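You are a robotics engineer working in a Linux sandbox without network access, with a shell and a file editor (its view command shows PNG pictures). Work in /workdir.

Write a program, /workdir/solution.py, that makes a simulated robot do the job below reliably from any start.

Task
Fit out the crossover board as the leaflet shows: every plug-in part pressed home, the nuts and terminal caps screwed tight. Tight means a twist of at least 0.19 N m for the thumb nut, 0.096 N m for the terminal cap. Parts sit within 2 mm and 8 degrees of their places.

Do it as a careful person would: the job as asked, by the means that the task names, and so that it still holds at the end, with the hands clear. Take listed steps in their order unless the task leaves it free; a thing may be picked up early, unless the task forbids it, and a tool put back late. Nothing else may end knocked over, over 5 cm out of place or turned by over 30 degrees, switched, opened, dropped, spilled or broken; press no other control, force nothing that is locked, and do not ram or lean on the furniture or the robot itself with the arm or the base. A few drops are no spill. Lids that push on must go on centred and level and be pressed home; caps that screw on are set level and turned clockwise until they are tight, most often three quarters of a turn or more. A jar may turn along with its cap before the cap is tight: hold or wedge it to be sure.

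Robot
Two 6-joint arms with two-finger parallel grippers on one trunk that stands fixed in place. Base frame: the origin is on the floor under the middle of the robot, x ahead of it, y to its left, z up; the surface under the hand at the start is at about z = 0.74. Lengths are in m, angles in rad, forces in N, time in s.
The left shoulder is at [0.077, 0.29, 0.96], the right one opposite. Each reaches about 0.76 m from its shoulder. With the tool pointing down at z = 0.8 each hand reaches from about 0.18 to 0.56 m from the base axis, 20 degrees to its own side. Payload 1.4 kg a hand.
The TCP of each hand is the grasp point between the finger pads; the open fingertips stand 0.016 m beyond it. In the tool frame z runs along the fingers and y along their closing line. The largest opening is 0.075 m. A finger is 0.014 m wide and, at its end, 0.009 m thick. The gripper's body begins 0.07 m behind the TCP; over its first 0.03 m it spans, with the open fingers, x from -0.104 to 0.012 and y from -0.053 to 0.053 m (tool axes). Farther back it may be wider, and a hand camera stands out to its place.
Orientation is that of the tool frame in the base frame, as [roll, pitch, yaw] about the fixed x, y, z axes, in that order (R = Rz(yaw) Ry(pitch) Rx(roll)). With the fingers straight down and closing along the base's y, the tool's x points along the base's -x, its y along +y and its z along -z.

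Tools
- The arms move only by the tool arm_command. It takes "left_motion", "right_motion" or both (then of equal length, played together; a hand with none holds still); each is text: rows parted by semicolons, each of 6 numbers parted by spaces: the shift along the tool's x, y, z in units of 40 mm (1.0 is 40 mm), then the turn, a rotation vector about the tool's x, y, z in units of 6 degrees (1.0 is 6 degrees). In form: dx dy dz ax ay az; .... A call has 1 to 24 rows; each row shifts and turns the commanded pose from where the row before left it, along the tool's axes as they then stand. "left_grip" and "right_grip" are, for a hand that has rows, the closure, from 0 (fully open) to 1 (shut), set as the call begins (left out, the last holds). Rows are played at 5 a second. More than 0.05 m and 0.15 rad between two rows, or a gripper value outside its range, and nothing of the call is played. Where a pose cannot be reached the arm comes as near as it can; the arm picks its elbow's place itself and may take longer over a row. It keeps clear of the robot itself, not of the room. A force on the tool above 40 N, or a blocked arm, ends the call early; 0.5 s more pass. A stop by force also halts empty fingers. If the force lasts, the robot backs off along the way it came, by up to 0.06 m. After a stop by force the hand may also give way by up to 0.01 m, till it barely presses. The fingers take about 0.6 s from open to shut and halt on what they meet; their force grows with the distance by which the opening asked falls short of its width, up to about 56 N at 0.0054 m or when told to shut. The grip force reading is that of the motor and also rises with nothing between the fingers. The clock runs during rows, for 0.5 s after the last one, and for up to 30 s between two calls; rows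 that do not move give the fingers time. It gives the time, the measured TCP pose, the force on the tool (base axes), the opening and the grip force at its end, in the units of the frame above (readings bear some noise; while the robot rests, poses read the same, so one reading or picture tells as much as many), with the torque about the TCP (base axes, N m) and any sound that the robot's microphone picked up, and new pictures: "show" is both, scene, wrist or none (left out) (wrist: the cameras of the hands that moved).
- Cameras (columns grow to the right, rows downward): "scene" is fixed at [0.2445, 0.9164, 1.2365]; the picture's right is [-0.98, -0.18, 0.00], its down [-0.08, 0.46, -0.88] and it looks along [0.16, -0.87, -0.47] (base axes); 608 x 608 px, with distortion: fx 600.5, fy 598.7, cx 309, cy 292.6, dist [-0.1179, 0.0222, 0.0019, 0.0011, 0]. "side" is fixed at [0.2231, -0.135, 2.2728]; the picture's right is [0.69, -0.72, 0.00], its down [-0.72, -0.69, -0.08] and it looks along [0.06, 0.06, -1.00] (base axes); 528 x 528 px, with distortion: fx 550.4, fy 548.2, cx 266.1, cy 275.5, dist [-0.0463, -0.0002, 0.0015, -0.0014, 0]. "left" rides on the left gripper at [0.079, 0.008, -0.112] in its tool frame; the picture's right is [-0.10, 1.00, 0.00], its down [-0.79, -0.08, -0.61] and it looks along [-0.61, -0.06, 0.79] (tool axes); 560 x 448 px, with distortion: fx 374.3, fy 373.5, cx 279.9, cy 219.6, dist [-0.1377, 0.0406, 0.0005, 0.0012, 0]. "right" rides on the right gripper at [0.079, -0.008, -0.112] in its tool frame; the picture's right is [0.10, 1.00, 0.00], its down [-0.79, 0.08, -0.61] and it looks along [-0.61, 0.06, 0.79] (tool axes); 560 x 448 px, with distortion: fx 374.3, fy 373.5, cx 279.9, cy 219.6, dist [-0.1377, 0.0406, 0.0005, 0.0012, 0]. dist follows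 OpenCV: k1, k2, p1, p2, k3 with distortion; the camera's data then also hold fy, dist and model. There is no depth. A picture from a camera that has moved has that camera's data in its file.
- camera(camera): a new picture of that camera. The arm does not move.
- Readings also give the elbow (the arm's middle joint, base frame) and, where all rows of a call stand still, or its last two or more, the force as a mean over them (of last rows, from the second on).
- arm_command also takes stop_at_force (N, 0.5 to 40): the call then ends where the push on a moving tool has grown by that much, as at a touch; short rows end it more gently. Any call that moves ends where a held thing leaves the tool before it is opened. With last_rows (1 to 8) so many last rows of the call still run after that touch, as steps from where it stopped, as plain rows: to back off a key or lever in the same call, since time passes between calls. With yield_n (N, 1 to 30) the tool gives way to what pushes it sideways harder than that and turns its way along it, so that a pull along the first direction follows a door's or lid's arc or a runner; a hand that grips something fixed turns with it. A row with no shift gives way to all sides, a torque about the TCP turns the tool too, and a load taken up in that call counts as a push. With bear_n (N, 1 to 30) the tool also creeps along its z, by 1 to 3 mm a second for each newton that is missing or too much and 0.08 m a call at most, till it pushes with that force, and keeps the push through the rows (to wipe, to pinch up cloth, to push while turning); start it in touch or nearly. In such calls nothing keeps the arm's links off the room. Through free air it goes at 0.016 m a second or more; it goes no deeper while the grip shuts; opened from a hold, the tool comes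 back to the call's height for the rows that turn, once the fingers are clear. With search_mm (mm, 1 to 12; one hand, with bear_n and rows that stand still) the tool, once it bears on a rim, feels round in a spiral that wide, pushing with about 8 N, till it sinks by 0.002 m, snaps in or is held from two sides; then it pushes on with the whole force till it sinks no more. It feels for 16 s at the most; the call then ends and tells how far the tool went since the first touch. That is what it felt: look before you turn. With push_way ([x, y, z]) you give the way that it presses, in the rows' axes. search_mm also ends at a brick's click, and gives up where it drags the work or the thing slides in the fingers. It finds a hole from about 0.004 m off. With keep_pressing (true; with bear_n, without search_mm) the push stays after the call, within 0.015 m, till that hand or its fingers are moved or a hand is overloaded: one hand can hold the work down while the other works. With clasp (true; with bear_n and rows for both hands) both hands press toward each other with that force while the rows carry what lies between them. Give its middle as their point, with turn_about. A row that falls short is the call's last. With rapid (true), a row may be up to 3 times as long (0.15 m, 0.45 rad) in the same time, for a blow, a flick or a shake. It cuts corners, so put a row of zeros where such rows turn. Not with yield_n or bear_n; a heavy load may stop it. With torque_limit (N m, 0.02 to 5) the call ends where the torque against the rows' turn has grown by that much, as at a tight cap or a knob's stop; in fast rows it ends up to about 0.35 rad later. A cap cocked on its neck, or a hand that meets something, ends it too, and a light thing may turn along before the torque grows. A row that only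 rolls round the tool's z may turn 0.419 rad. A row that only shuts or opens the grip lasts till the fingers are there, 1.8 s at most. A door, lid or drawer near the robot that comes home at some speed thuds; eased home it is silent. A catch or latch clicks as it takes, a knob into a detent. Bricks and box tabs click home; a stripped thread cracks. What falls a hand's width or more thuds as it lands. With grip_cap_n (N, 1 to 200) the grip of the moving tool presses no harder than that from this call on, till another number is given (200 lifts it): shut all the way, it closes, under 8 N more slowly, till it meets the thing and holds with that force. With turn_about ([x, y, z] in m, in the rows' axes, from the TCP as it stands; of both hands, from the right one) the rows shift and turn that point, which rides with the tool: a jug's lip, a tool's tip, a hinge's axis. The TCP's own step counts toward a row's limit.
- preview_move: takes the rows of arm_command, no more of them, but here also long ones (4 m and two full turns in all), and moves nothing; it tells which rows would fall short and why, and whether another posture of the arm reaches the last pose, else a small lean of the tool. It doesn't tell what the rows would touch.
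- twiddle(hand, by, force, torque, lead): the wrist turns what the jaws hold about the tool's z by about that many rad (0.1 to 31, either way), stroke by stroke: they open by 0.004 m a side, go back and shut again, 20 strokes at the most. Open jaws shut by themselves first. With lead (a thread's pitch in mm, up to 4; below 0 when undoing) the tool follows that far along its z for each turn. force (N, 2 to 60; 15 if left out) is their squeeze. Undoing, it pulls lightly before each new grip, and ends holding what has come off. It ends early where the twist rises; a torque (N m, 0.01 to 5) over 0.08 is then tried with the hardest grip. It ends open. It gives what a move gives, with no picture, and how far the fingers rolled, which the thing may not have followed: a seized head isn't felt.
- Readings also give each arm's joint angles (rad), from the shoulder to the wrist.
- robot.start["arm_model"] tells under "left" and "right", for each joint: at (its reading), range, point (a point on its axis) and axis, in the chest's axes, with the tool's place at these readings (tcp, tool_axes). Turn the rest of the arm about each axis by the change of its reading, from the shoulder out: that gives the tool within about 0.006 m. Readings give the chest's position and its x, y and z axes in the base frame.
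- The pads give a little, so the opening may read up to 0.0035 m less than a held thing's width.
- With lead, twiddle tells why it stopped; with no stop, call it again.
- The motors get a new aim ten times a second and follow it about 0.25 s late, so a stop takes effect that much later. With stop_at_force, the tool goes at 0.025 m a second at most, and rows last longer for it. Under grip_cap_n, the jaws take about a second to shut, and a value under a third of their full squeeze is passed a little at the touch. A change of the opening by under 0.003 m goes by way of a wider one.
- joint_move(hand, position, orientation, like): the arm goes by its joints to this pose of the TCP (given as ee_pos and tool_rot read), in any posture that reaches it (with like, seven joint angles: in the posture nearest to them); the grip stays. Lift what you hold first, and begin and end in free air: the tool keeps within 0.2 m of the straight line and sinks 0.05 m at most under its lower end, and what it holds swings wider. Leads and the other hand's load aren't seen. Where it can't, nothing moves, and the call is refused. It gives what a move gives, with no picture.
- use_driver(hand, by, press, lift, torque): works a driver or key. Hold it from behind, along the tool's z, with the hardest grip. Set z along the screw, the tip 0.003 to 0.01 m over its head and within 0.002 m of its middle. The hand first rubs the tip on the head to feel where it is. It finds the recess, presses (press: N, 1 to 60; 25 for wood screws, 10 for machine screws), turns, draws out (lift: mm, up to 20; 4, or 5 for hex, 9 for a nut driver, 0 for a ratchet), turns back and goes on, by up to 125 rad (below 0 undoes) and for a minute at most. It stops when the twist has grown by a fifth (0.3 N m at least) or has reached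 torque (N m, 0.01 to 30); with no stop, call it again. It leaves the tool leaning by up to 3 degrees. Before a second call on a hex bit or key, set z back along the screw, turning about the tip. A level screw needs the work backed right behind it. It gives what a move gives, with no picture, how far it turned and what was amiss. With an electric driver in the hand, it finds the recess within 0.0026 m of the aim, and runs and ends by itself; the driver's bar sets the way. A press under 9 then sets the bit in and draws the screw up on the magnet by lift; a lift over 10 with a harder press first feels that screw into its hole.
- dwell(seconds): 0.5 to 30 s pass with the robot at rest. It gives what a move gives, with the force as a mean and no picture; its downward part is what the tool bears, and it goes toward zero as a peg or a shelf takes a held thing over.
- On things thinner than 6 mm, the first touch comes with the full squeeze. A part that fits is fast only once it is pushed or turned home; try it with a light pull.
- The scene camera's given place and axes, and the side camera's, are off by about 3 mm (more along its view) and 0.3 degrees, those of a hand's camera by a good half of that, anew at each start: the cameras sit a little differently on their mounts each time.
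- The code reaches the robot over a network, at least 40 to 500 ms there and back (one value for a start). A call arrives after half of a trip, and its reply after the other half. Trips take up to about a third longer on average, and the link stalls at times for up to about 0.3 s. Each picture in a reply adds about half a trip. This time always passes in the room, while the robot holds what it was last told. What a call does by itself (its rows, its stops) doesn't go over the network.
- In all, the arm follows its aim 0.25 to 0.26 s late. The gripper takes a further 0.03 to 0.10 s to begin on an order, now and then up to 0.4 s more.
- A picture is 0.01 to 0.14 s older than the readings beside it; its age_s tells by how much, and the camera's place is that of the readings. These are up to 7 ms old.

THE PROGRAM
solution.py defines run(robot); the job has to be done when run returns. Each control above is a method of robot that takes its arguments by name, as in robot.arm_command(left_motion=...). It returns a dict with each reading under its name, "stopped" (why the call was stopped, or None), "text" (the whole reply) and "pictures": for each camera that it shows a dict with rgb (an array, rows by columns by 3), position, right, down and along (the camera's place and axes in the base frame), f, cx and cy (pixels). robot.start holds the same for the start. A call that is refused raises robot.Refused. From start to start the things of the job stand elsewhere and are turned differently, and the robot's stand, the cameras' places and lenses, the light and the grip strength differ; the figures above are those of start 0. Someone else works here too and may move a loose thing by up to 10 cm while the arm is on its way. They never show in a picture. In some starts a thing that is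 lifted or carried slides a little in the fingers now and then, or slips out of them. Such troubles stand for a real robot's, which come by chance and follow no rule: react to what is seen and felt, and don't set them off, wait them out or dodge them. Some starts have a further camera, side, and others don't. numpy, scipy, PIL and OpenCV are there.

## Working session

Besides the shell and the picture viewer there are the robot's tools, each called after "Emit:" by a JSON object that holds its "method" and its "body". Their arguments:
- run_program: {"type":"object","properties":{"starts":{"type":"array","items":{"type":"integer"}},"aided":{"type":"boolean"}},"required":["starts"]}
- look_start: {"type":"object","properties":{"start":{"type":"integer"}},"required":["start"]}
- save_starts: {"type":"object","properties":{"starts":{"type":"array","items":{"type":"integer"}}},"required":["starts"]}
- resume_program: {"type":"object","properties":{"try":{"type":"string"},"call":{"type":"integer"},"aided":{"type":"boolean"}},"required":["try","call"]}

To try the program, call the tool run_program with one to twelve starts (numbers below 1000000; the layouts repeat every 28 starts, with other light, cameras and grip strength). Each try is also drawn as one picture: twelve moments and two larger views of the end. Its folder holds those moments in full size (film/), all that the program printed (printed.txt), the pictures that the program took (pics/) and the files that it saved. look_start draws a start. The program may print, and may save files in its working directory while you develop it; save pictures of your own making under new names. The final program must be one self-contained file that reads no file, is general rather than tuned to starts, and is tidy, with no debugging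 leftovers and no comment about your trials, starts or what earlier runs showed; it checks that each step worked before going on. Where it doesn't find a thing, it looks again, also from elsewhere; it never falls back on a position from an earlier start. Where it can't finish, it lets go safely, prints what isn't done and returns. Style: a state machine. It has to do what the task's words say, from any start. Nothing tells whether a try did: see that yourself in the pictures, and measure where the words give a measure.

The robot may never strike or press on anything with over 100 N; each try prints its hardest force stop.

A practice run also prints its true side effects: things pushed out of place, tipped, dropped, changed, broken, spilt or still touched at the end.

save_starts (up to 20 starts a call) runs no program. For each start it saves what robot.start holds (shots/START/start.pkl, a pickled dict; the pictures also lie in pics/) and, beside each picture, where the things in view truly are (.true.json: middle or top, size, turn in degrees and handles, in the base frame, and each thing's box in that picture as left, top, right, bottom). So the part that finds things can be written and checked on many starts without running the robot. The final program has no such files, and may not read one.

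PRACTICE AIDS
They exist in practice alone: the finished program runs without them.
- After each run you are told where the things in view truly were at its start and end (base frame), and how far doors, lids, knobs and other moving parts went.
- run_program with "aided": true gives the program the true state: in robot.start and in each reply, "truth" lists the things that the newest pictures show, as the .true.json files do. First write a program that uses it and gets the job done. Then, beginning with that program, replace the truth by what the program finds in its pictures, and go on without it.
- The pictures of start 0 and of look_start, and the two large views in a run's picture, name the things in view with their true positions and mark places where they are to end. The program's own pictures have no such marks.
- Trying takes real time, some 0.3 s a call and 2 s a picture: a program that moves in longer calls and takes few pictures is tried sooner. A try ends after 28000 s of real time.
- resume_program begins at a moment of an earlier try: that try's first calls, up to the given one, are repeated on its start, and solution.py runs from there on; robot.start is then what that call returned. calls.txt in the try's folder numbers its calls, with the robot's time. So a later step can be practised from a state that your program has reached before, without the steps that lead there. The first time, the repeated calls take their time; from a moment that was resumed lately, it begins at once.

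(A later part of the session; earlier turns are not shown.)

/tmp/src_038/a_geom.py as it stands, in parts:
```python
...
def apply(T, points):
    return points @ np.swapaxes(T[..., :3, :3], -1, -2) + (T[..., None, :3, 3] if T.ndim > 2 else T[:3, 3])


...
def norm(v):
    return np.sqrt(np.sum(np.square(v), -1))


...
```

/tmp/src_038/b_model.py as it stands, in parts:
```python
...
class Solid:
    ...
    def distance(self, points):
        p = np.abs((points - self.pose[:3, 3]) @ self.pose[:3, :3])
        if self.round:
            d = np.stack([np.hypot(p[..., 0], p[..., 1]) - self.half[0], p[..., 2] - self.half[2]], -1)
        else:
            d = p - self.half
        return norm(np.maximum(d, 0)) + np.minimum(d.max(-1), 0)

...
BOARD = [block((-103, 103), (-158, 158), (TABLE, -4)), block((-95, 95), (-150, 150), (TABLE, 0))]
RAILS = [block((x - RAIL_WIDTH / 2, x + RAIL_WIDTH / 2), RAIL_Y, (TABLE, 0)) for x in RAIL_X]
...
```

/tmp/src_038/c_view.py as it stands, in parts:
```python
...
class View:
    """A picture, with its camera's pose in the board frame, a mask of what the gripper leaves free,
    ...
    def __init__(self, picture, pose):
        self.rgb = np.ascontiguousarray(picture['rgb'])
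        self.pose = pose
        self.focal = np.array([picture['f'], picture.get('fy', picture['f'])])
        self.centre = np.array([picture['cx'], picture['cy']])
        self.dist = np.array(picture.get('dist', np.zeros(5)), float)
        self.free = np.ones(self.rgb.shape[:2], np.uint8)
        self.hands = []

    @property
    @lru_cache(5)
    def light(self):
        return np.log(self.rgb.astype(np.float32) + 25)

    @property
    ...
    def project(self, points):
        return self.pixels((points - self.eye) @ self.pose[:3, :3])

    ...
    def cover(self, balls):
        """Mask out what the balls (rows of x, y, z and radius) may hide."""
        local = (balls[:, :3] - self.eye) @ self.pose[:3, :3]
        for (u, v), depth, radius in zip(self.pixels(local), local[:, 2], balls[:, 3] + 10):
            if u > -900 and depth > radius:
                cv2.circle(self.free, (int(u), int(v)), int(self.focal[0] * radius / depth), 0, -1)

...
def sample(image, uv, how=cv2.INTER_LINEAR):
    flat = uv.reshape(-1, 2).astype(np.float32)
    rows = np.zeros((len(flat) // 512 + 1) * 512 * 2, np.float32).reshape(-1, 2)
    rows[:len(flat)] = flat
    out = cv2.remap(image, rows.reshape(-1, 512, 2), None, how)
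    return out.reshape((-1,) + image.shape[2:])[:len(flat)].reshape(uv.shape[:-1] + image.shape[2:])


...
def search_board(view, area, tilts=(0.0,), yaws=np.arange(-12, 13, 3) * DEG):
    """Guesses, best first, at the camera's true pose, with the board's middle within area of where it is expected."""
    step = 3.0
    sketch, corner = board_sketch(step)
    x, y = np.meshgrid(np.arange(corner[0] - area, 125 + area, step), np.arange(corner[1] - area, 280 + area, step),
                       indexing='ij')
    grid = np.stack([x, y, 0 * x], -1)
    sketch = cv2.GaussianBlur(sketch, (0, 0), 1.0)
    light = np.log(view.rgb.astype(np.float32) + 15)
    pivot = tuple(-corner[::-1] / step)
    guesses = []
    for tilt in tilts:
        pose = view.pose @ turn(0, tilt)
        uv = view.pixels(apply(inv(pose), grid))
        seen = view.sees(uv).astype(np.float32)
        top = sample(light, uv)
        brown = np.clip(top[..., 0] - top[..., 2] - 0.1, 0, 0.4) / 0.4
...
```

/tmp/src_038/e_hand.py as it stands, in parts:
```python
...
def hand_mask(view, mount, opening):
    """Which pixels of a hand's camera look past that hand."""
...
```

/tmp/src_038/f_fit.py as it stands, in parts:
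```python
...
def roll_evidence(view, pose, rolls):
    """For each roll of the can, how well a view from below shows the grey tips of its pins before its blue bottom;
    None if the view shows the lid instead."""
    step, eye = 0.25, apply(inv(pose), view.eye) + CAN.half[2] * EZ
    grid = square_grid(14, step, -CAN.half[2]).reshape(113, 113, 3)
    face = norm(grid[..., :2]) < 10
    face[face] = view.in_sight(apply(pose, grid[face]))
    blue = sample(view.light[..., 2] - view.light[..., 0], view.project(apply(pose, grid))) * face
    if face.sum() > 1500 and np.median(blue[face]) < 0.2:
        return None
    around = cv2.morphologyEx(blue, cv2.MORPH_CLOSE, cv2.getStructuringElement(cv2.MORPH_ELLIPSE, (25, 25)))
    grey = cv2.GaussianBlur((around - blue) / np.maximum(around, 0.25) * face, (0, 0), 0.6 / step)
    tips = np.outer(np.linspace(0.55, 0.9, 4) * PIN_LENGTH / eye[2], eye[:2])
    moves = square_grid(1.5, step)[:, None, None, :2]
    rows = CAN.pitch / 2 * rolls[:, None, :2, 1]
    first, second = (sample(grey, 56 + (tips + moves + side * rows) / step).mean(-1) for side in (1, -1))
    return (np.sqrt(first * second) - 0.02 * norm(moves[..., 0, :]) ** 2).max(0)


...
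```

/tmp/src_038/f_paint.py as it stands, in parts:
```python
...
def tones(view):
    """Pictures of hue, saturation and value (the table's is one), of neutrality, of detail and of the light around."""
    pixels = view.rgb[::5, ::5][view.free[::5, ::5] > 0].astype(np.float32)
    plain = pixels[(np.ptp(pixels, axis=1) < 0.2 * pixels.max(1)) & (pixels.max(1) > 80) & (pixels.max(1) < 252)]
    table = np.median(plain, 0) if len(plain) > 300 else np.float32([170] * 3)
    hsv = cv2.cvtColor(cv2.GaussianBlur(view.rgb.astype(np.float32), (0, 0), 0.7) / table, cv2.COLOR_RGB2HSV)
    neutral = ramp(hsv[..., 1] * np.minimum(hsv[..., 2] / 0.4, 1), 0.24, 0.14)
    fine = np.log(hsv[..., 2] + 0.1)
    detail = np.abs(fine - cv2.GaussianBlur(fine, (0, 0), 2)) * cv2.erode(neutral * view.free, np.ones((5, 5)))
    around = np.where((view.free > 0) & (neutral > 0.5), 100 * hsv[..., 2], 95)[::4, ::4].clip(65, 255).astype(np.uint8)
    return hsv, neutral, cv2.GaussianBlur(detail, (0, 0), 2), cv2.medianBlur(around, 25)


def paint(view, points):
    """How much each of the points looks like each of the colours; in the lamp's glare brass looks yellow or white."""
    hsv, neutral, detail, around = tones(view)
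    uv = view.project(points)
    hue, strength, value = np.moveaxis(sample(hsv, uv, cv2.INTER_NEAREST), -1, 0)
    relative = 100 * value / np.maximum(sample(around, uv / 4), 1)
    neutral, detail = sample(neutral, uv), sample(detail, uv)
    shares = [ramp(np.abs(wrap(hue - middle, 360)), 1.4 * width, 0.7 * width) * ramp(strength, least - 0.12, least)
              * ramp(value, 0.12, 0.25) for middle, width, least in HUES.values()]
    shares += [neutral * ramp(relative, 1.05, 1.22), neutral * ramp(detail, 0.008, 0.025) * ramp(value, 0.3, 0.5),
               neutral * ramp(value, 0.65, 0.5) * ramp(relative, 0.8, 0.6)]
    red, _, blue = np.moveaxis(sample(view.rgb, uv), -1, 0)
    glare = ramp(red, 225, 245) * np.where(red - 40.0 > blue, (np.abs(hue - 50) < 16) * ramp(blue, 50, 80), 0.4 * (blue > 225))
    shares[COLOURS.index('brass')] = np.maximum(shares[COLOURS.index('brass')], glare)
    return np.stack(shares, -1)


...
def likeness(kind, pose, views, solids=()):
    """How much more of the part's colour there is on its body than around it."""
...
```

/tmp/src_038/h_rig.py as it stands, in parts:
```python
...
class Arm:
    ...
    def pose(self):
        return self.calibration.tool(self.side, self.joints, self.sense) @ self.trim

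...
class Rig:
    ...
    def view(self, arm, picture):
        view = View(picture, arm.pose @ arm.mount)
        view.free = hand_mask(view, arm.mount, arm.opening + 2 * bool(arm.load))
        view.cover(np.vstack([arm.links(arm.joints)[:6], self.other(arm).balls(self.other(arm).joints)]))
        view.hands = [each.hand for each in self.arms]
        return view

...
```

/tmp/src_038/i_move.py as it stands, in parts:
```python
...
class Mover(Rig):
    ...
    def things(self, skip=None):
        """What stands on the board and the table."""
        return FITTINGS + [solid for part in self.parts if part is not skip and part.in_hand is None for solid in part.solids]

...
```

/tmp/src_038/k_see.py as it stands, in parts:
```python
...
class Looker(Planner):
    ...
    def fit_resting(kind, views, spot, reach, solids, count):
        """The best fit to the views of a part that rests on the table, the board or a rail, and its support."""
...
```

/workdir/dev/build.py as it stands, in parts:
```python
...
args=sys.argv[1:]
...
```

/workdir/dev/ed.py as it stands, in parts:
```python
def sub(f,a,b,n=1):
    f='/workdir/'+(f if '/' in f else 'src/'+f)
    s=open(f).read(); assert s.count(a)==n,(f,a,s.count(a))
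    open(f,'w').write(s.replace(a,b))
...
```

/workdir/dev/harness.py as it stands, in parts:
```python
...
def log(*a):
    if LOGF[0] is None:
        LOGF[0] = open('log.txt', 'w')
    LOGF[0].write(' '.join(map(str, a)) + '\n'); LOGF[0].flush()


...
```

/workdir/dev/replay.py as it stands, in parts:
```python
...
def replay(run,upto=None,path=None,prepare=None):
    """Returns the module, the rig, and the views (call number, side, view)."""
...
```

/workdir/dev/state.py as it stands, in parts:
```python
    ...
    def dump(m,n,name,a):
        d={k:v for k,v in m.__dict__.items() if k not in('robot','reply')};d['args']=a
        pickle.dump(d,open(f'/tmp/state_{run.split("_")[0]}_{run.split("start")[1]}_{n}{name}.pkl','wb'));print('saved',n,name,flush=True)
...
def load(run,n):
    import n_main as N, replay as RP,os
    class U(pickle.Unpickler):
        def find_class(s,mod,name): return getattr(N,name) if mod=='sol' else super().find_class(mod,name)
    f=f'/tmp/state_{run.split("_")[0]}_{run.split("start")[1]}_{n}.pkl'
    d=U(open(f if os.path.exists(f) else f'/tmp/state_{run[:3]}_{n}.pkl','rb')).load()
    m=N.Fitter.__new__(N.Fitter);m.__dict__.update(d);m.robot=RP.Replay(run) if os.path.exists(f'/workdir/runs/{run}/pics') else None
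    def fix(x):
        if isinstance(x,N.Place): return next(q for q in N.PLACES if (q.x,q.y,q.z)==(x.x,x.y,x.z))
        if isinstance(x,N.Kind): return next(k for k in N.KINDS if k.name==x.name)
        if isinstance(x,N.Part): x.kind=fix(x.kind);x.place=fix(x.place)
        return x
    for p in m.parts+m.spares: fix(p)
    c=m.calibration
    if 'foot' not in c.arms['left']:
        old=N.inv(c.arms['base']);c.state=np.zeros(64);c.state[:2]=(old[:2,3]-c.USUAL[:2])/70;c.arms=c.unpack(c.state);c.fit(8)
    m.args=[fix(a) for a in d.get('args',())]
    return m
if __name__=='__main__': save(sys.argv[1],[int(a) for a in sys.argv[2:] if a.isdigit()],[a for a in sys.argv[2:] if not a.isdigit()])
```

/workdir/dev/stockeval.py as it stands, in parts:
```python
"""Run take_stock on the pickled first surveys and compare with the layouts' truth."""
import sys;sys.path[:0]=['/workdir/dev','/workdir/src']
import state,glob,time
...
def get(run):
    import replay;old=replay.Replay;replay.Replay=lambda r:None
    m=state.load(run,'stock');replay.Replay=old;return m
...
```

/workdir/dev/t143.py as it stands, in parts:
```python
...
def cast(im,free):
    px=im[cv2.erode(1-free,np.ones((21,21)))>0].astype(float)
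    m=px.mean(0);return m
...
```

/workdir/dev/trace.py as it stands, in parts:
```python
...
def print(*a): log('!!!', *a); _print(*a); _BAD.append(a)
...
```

```bash
cd /workdir && export OMP_NUM_THREADS=1 OPENBLAS_NUM_THREADS=1; cat > /tmp/e1.py <<'E'
import sys;sys.path.insert(0,'/workdir/dev')
from ed import *
sub('src/c_view.py','''        self.hands = []

    @property
    @lru_cache(5)
    def light(self):
        return np.log(self.rgb.astype(np.float32) + 25)
''','''        self.hands, self.gains = [], np.ones(3, np.float32)

    @property
    @lru_cache(5)
    def light(self):
        return np.log(self.rgb.astype(np.float32) + 25)

    @property
    @lru_cache(5)
    def colours(self):
        """The picture without its camera's colour cast."""
        return np.minimum(self.rgb * self.gains, 255)

    def balance(self, mask):
        """Find the colour cast, from a mask of something dark grey."""
        pixels = self.rgb[::3, ::3][mask[::3, ::3]].astype(np.float32) + 1
        grey = pixels[pixels.sum(1) <= np.percentile(pixels.sum(1), 75)].mean(0)
        self.gains = grey.max() / grey
''')
sub('src/c_view.py',"light = np.log(view.rgb.astype(np.float32) + 15)","light = np.log(view.colours + 15)")
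sub('src/f_paint.py',"pixels = view.rgb[::5, ::5][view.free[::5, ::5] > 0].astype(np.float32)","pixels = view.colours[::5, ::5][view.free[::5, ::5] > 0]")
sub('src/f_paint.py',"cv2.GaussianBlur(view.rgb.astype(np.float32), (0, 0), 0.7)","cv2.GaussianBlur(view.colours, (0, 0), 0.7)")
sub('src/f_paint.py',"sample(view.rgb, uv)","sample(view.colours, uv)")
sub('src/f_fit.py',"""    blue = sample(view.light[..., 2] - view.light[..., 0], view.project(apply(pose, grid))) * face
""","""    red, _, blue = np.moveaxis(sample(view.colours, view.project(apply(pose, grid))), -1, 0)
    blue = np.log((blue + 25) / (red + 25)) * face
""")
sub('src/h_rig.py',"""bool(arm.load))
        view.cover(""","""bool(arm.load))
        view.balance(view.free == 0)
        view.cover(""")
sub('dev/state.py',"""    m.args=[fix(a) for a in d.get('args',())]
""","""    m.args=[fix(a) for a in d.get('args',())]
    for a in m.args:
        for v in (a if isinstance(a,list) else [a]):
            if isinstance(v,N.View) and not hasattr(v,'gains') and hasattr(v,'balance'):
                arm,hand=min(zip(m.arms,v.hands),key=lambda h:N.norm((h[1].pose@h[0].mount)[:3,3]-v.eye))
                v.balance(N.hand_mask(v,arm.mount,hand.opening)==0)
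""")
E
python /tmp/e1.py; cat dev/ed.py; (python dev/stockeval.py 0 > /tmp/after0.txt 2>&1 &  python dev/stockeval.py 1 > /tmp/after1.txt 2>&1; wait); cat /tmp/after0.txt /tmp/after1.txt | sort | grep -v "\[\]" | cut -c1-250; grep 038_start134 /tmp/after?.txt
```

```text
def sub(f,a,b,n=1):
    f='/workdir/'+(f if '/' in f else 'src/'+f)
    s=open(f).read(); assert s.count(a)==n,(f,a,s.count(a))
    open(f,'w').write(s.replace(a,b))
def between(f,a,b,new):
    f='/workdir/'+(f if '/' in f else 'src/'+f)
    s=open(f).read(); i=s.index(a); j=s.index(b,i+1) if b else len(s)
    open(f,'w').write(s[:i]+new+s[j:])
028_start5 18 cpu 7 medium 2.33 spare 1.28 ['cement resistor as load plug', 'load plug as cement resistor']
028_start6 17 cpu 7 medium 2.3 spare 1.45 ['MISS small coil [ 306. -270.]']
031_start6 17 cpu 7 medium 2.18 spare 1.32 ['MISS small coil [ 306. -270.]']
036_start112 18 cpu 7 medium 2.46 spare 1.29 ['MISS load plug [-46. 172.]', 'FALSE load plug [226.  57.] 1.29']
036_start119 18 cpu 7 medium 2.29 spare 1.77 ['MISS load plug [ -2. 491.]', 'FALSE load plug [322. 247.] 1.31']
036_start122 17 cpu 8 medium 2.11 spare 0.00 ['MISS cement resistor [ 10. 165.]']
037_start122 18 cpu 7 medium 2.4 spare 1.40 ['cement resistor as load plug', 'load plug as cement resistor']
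037_start130 18 cpu 8 medium 1.21 spare 1.06 ['medium coil as cement resistor', 'MISS cement resistor [131. 395.]', 'FALSE medium coil [124. 380.] 1.21']
038_start135 18 cpu 7 medium 2.32 spare 1.34 ['MISS cement resistor [-101.  171.]', 'FALSE cement resistor [-127.   65.] 1.52']
/tmp/after1.txt:038_start134 18 cpu 7 medium 2.37 spare 1.41 []
```

```bash
cd /workdir && export OMP_NUM_THREADS=1 OPENBLAS_NUM_THREADS=1; cat > dev/t144.py <<'E'
import sys;sys.path[:0]=['/workdir/dev','/workdir/src']
import state,glob,replay,cv2,re,pickle
from n_main import *
replay.Replay=lambda r:None
out=[]
for f in sorted(glob.glob('/tmp/state_03[67]_*m*.pkl')):
    _,r,s,n=f[:-4].split('_')
    try: m=state.load(f'{r}_start{s}',n)
    except Exception as e: print(f,e);continue
    part,views,leaning=m.args[:3]
    spot=part.pose[:3,3];solids=BOARD+RAILS+[x for x in m.things(part) if x.distance(spot)>2]
    if not views: continue
    pose,sup=m.fit_resting(part.kind,views,spot,12,solids,3)
    a=likeness(part.kind,pose,views,solids);g=[v.gains for v in views]
    for v in views: v.gains=np.ones(3,np.float32)
    tones.cache_clear();View.colours.fget.cache_clear()
    b=likeness(part.kind,pose,views,solids)
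    out.append((f,part.kind.name,sup,b,a,g[0]))
pickle.dump(out,open('/tmp/t144.pkl','wb'))
E
(python dev/t144.py > /tmp/t144.txt 2>&1 &) ; python dev/last.py 038; python dev/build.py dev/harness.py dev/trace.py; cat src/n_main.py
```

```text
3118 lines
from m_fit import *
from collections import Counter
from enum import Enum, auto


# --------------------------------------------------------- the state machine

class State(Enum):
    FIND_BOARD = auto()
    SURVEY = auto()
    CHOOSE = auto()
    LOCATE = auto()
    SEARCH = auto()
    PICK = auto()
    EXAMINE = auto()
    DECIDE = auto()
    SET_DOWN = auto()
    FIT = auto()
    TIGHTEN = auto()
    RECOVER = auto()
    REVIEW = auto()
    FINISH = auto()
    END = auto()


MOST_FAILURES = 12


class Job:
    """Fits out the board place by place. Each state is a method of the same name that returns the next state."""

    def __init__(self, robot):
        self.rig = Fitter(robot)
        self.done, self.failures = set(), Counter()
        self.views, self.surveyed, self.looked_nearby = [], False, False
        self.place = self.part = None
        self.passes = self.reviews = 0

    def run(self):
        state = State.FIND_BOARD
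        while state is not State.END:
            state = self.step(state)

    def step(self, state):
        try:
            return getattr(self, state.name.lower())()
        except (Trouble, ValueError) as trouble:
            print(f'{state.name}: {trouble}')
            self.failures[self.place] += 1
            if self.part:
                self.part.failures += 1
            return State.RECOVER if self.failures[self.place] < MOST_FAILURES + 4 else State.FINISH

    def find_board(self):
        self.views = self.rig.find_board()
        return State.SURVEY

    def survey(self):
        rig = self.rig
        rig.survey(BENCH, self.views)
        rig.find_leaflet(self.views, 0)
        rig.take_stock(BENCH, self.views)
        self.views, self.surveyed = [], True
        return State.CHOOSE

    def choose(self):
        """Go on with the first open place in the leaflet's order; a nut needs its coil."""
        self.part = None
        for self.place in PLACES:
            below = [place for place in PLACES if (place.x, place.y) == (self.place.x, self.place.y) and place.z < self.place.z]
            if self.place not in self.done and self.failures[self.place] < MOST_FAILURES and self.done.issuperset(below):
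                return State.TIGHTEN if self.rig.filled(self.place) else State.LOCATE
        self.place = None
        return State.REVIEW

    def locate(self):
        """Take a close look at a part for the place, above all at one that lies loose on the board."""
        rig, kind = self.rig, self.place.kind
        parts = [part for part in rig.loose() if part.kind is kind or (part.kind is LOOKALIKES.get(kind) and not part.sure)]
        if not parts:
            return State.SEARCH
        self.part = part = min(parts, key=lambda part: (part.kind is not kind, part.failures - 5 * part.on_board, -part.score))
        if not rig.inspect(part):
            rig.parts.remove(part)
            rig.mistaken.append((part.kind, part.pose[:3, 3]))
            rig.last_seen = part.pose[:3, 3]
            return State.SEARCH
        self.looked_nearby = False
        if part.kind is not kind:
            part.sure = True
            return State.LOCATE
        off = (part.pose - self.place.pose)[:3, 3]
        if norm(off[:2]) > 2 or part.pose[2, 2] < 0.99 or off[2] > (self.place.lift - 2 if kind.torque else 2):
            return State.PICK
        part.place, part.rough = self.place, False
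        if not kind.torque:
            self.done.add(self.place)
        return State.CHOOSE

    def search(self):
        """Look around where a part was last seen; if that is not known, or has been of no use, look over the whole bench."""
        rig, spot = self.rig, self.rig.last_seen
        if spot is None:
            rig.mistaken.clear()
        self.looked_nearby, rig.last_seen = spot is not None and not self.looked_nearby, None
        self.failures[self.place] += 1 if self.looked_nearby else 2
        area = np.clip(np.clip(spot[:2], *BENCH) + [[-140], [140]], *BENCH) if self.looked_nearby else BENCH
        rig.take_stock(area, rig.survey(area, []))
        return State.CHOOSE

    def pick(self):
        """Take the part up; if it cannot be reached, move the nearest one away."""
        rig, self.passes = self.rig, 0
        way, _ = rig.best_way(self.part, self.place)
        start = way[0] if way else rig.best_shift(self.part)
        if start is None:
            middle = self.part.pose[:3, 3]
            others = [part for part in rig.loose() if part is not self.part and norm(part.pose[:3, 3] - middle) < 90]
            self.part = min(others, key=lambda part: norm(part.pose[:3, 3] - middle) + 30 * part.failures, default=None)
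            start = self.part and rig.inspect(self.part) and rig.best_shift(self.part)
        if not start:
            raise Trouble(f'the {self.place.kind.name} cannot be reached')
        rig.pick_up(start[0], self.part, start[1])
        if not way:
            return State.SET_DOWN
        return State.DECIDE if self.part.steady and self.part.oriented else State.EXAMINE

    def examine(self):
        self.rig.examine(self.rig.holder)
        return State.DECIDE if self.part.steady else State.SET_DOWN

    def decide(self):
        """Fit the part from the present grasp if that will do; else pass it to the other hand, or lay it aside."""
        rig, arm, part = self.rig, self.rig.holder, self.part
        most = max(4 - self.passes, 0) if part.kind.pitch or part.in_hand[2, 2] > -0.6 else 0
        way = rig.plan_way(self.place, {arm: Grasps(part.kind, inv(part.in_hand)[None])}, min(most, 3))[0]
        if way is None:
            return State.SET_DOWN
        if len(way) == 1:
            return State.FIT if part.oriented else State.EXAMINE
        self.passes += 1
        rig.hand_over(arm, way[1][1])
        return State.DECIDE if part.steady else State.EXAMINE

    def set_down(self):
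        self.failures[self.place] += 1
        self.rig.lay_aside(self.rig.holder)
        return State.CHOOSE

    def fit(self):
        self.check(self.rig.put_in(self.rig.holder, self.place))
        if not self.place.kind.torque:
            self.done.add(self.place)
        return State.CHOOSE

    def tighten(self):
        self.part = part = self.rig.filled(self.place)
        if self.failures[self.place]:
            self.check(*self.rig.look_closely(part.pose[:3, 3], 2))
        self.check(self.rig.screw_down(part))
        self.done.add(self.place)
        return State.CHOOSE

    def check(self, *views):
        if not self.rig.confirm(self.part, views):
            self.reopen(self.part)
            raise Trouble(f'the {self.part.kind.name} does not sit as it should')

    def recover(self):
        """Get the hands clear, and find out what they still hold."""
        rig = self.rig
        rig.get_clear()
        if not self.surveyed:
            return State.SURVEY if self.views else State.FIND_BOARD
        if not rig.holder:
            return State.CHOOSE if rig.last_seen is None else State.SEARCH
        return State.SET_DOWN if self.part.kind is not self.place.kind or self.part.failures % 4 == 0 else State.EXAMINE

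    def review(self):
        """Look the board over, and give each place that is still open another chance."""
        rig, self.reviews = self.rig, self.reviews + 1
        if self.reviews > 2:
            return State.FINISH
        for y in (100, 0, -100):
            views = rig.look_closely(np.array([0, y, 15]), 2)
            for part in [part for part in rig.parts if part.place in self.done and abs(np.clip(part.place.y, -100, 100) - y) <= 50]:
                if not rig.confirm(part, views):
                    print(f'REVIEW: the {part.kind.name} is not in its place')
                    self.reopen(part)
        self.failures.clear()
        return State.FINISH if self.done.issuperset(PLACES) else State.CHOOSE

    def reopen(self, part):
        self.done.discard(part.place)
        part.place, part.rough = None, True

    def finish(self):
        """Lay down what is still held, park the arms and tell what is not done."""
        rig = self.rig
        for _ in range(3):
            try:
                rig.get_clear()
                if rig.holder:
                    rig.lay_aside(rig.holder)
                rig.travel({arm: PARKED[arm.side] for arm in rig.arms})
                break
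            except (Trouble, ValueError) as trouble:
                print(f'FINISH: {trouble}')
        for place in PLACES:
            if place not in self.done:
                print(f'Not done: the {place.kind.name} at x = {place.x} mm, y = {place.y} mm on the board')
        return State.END


def run(robot):
    Job(robot).run()
```

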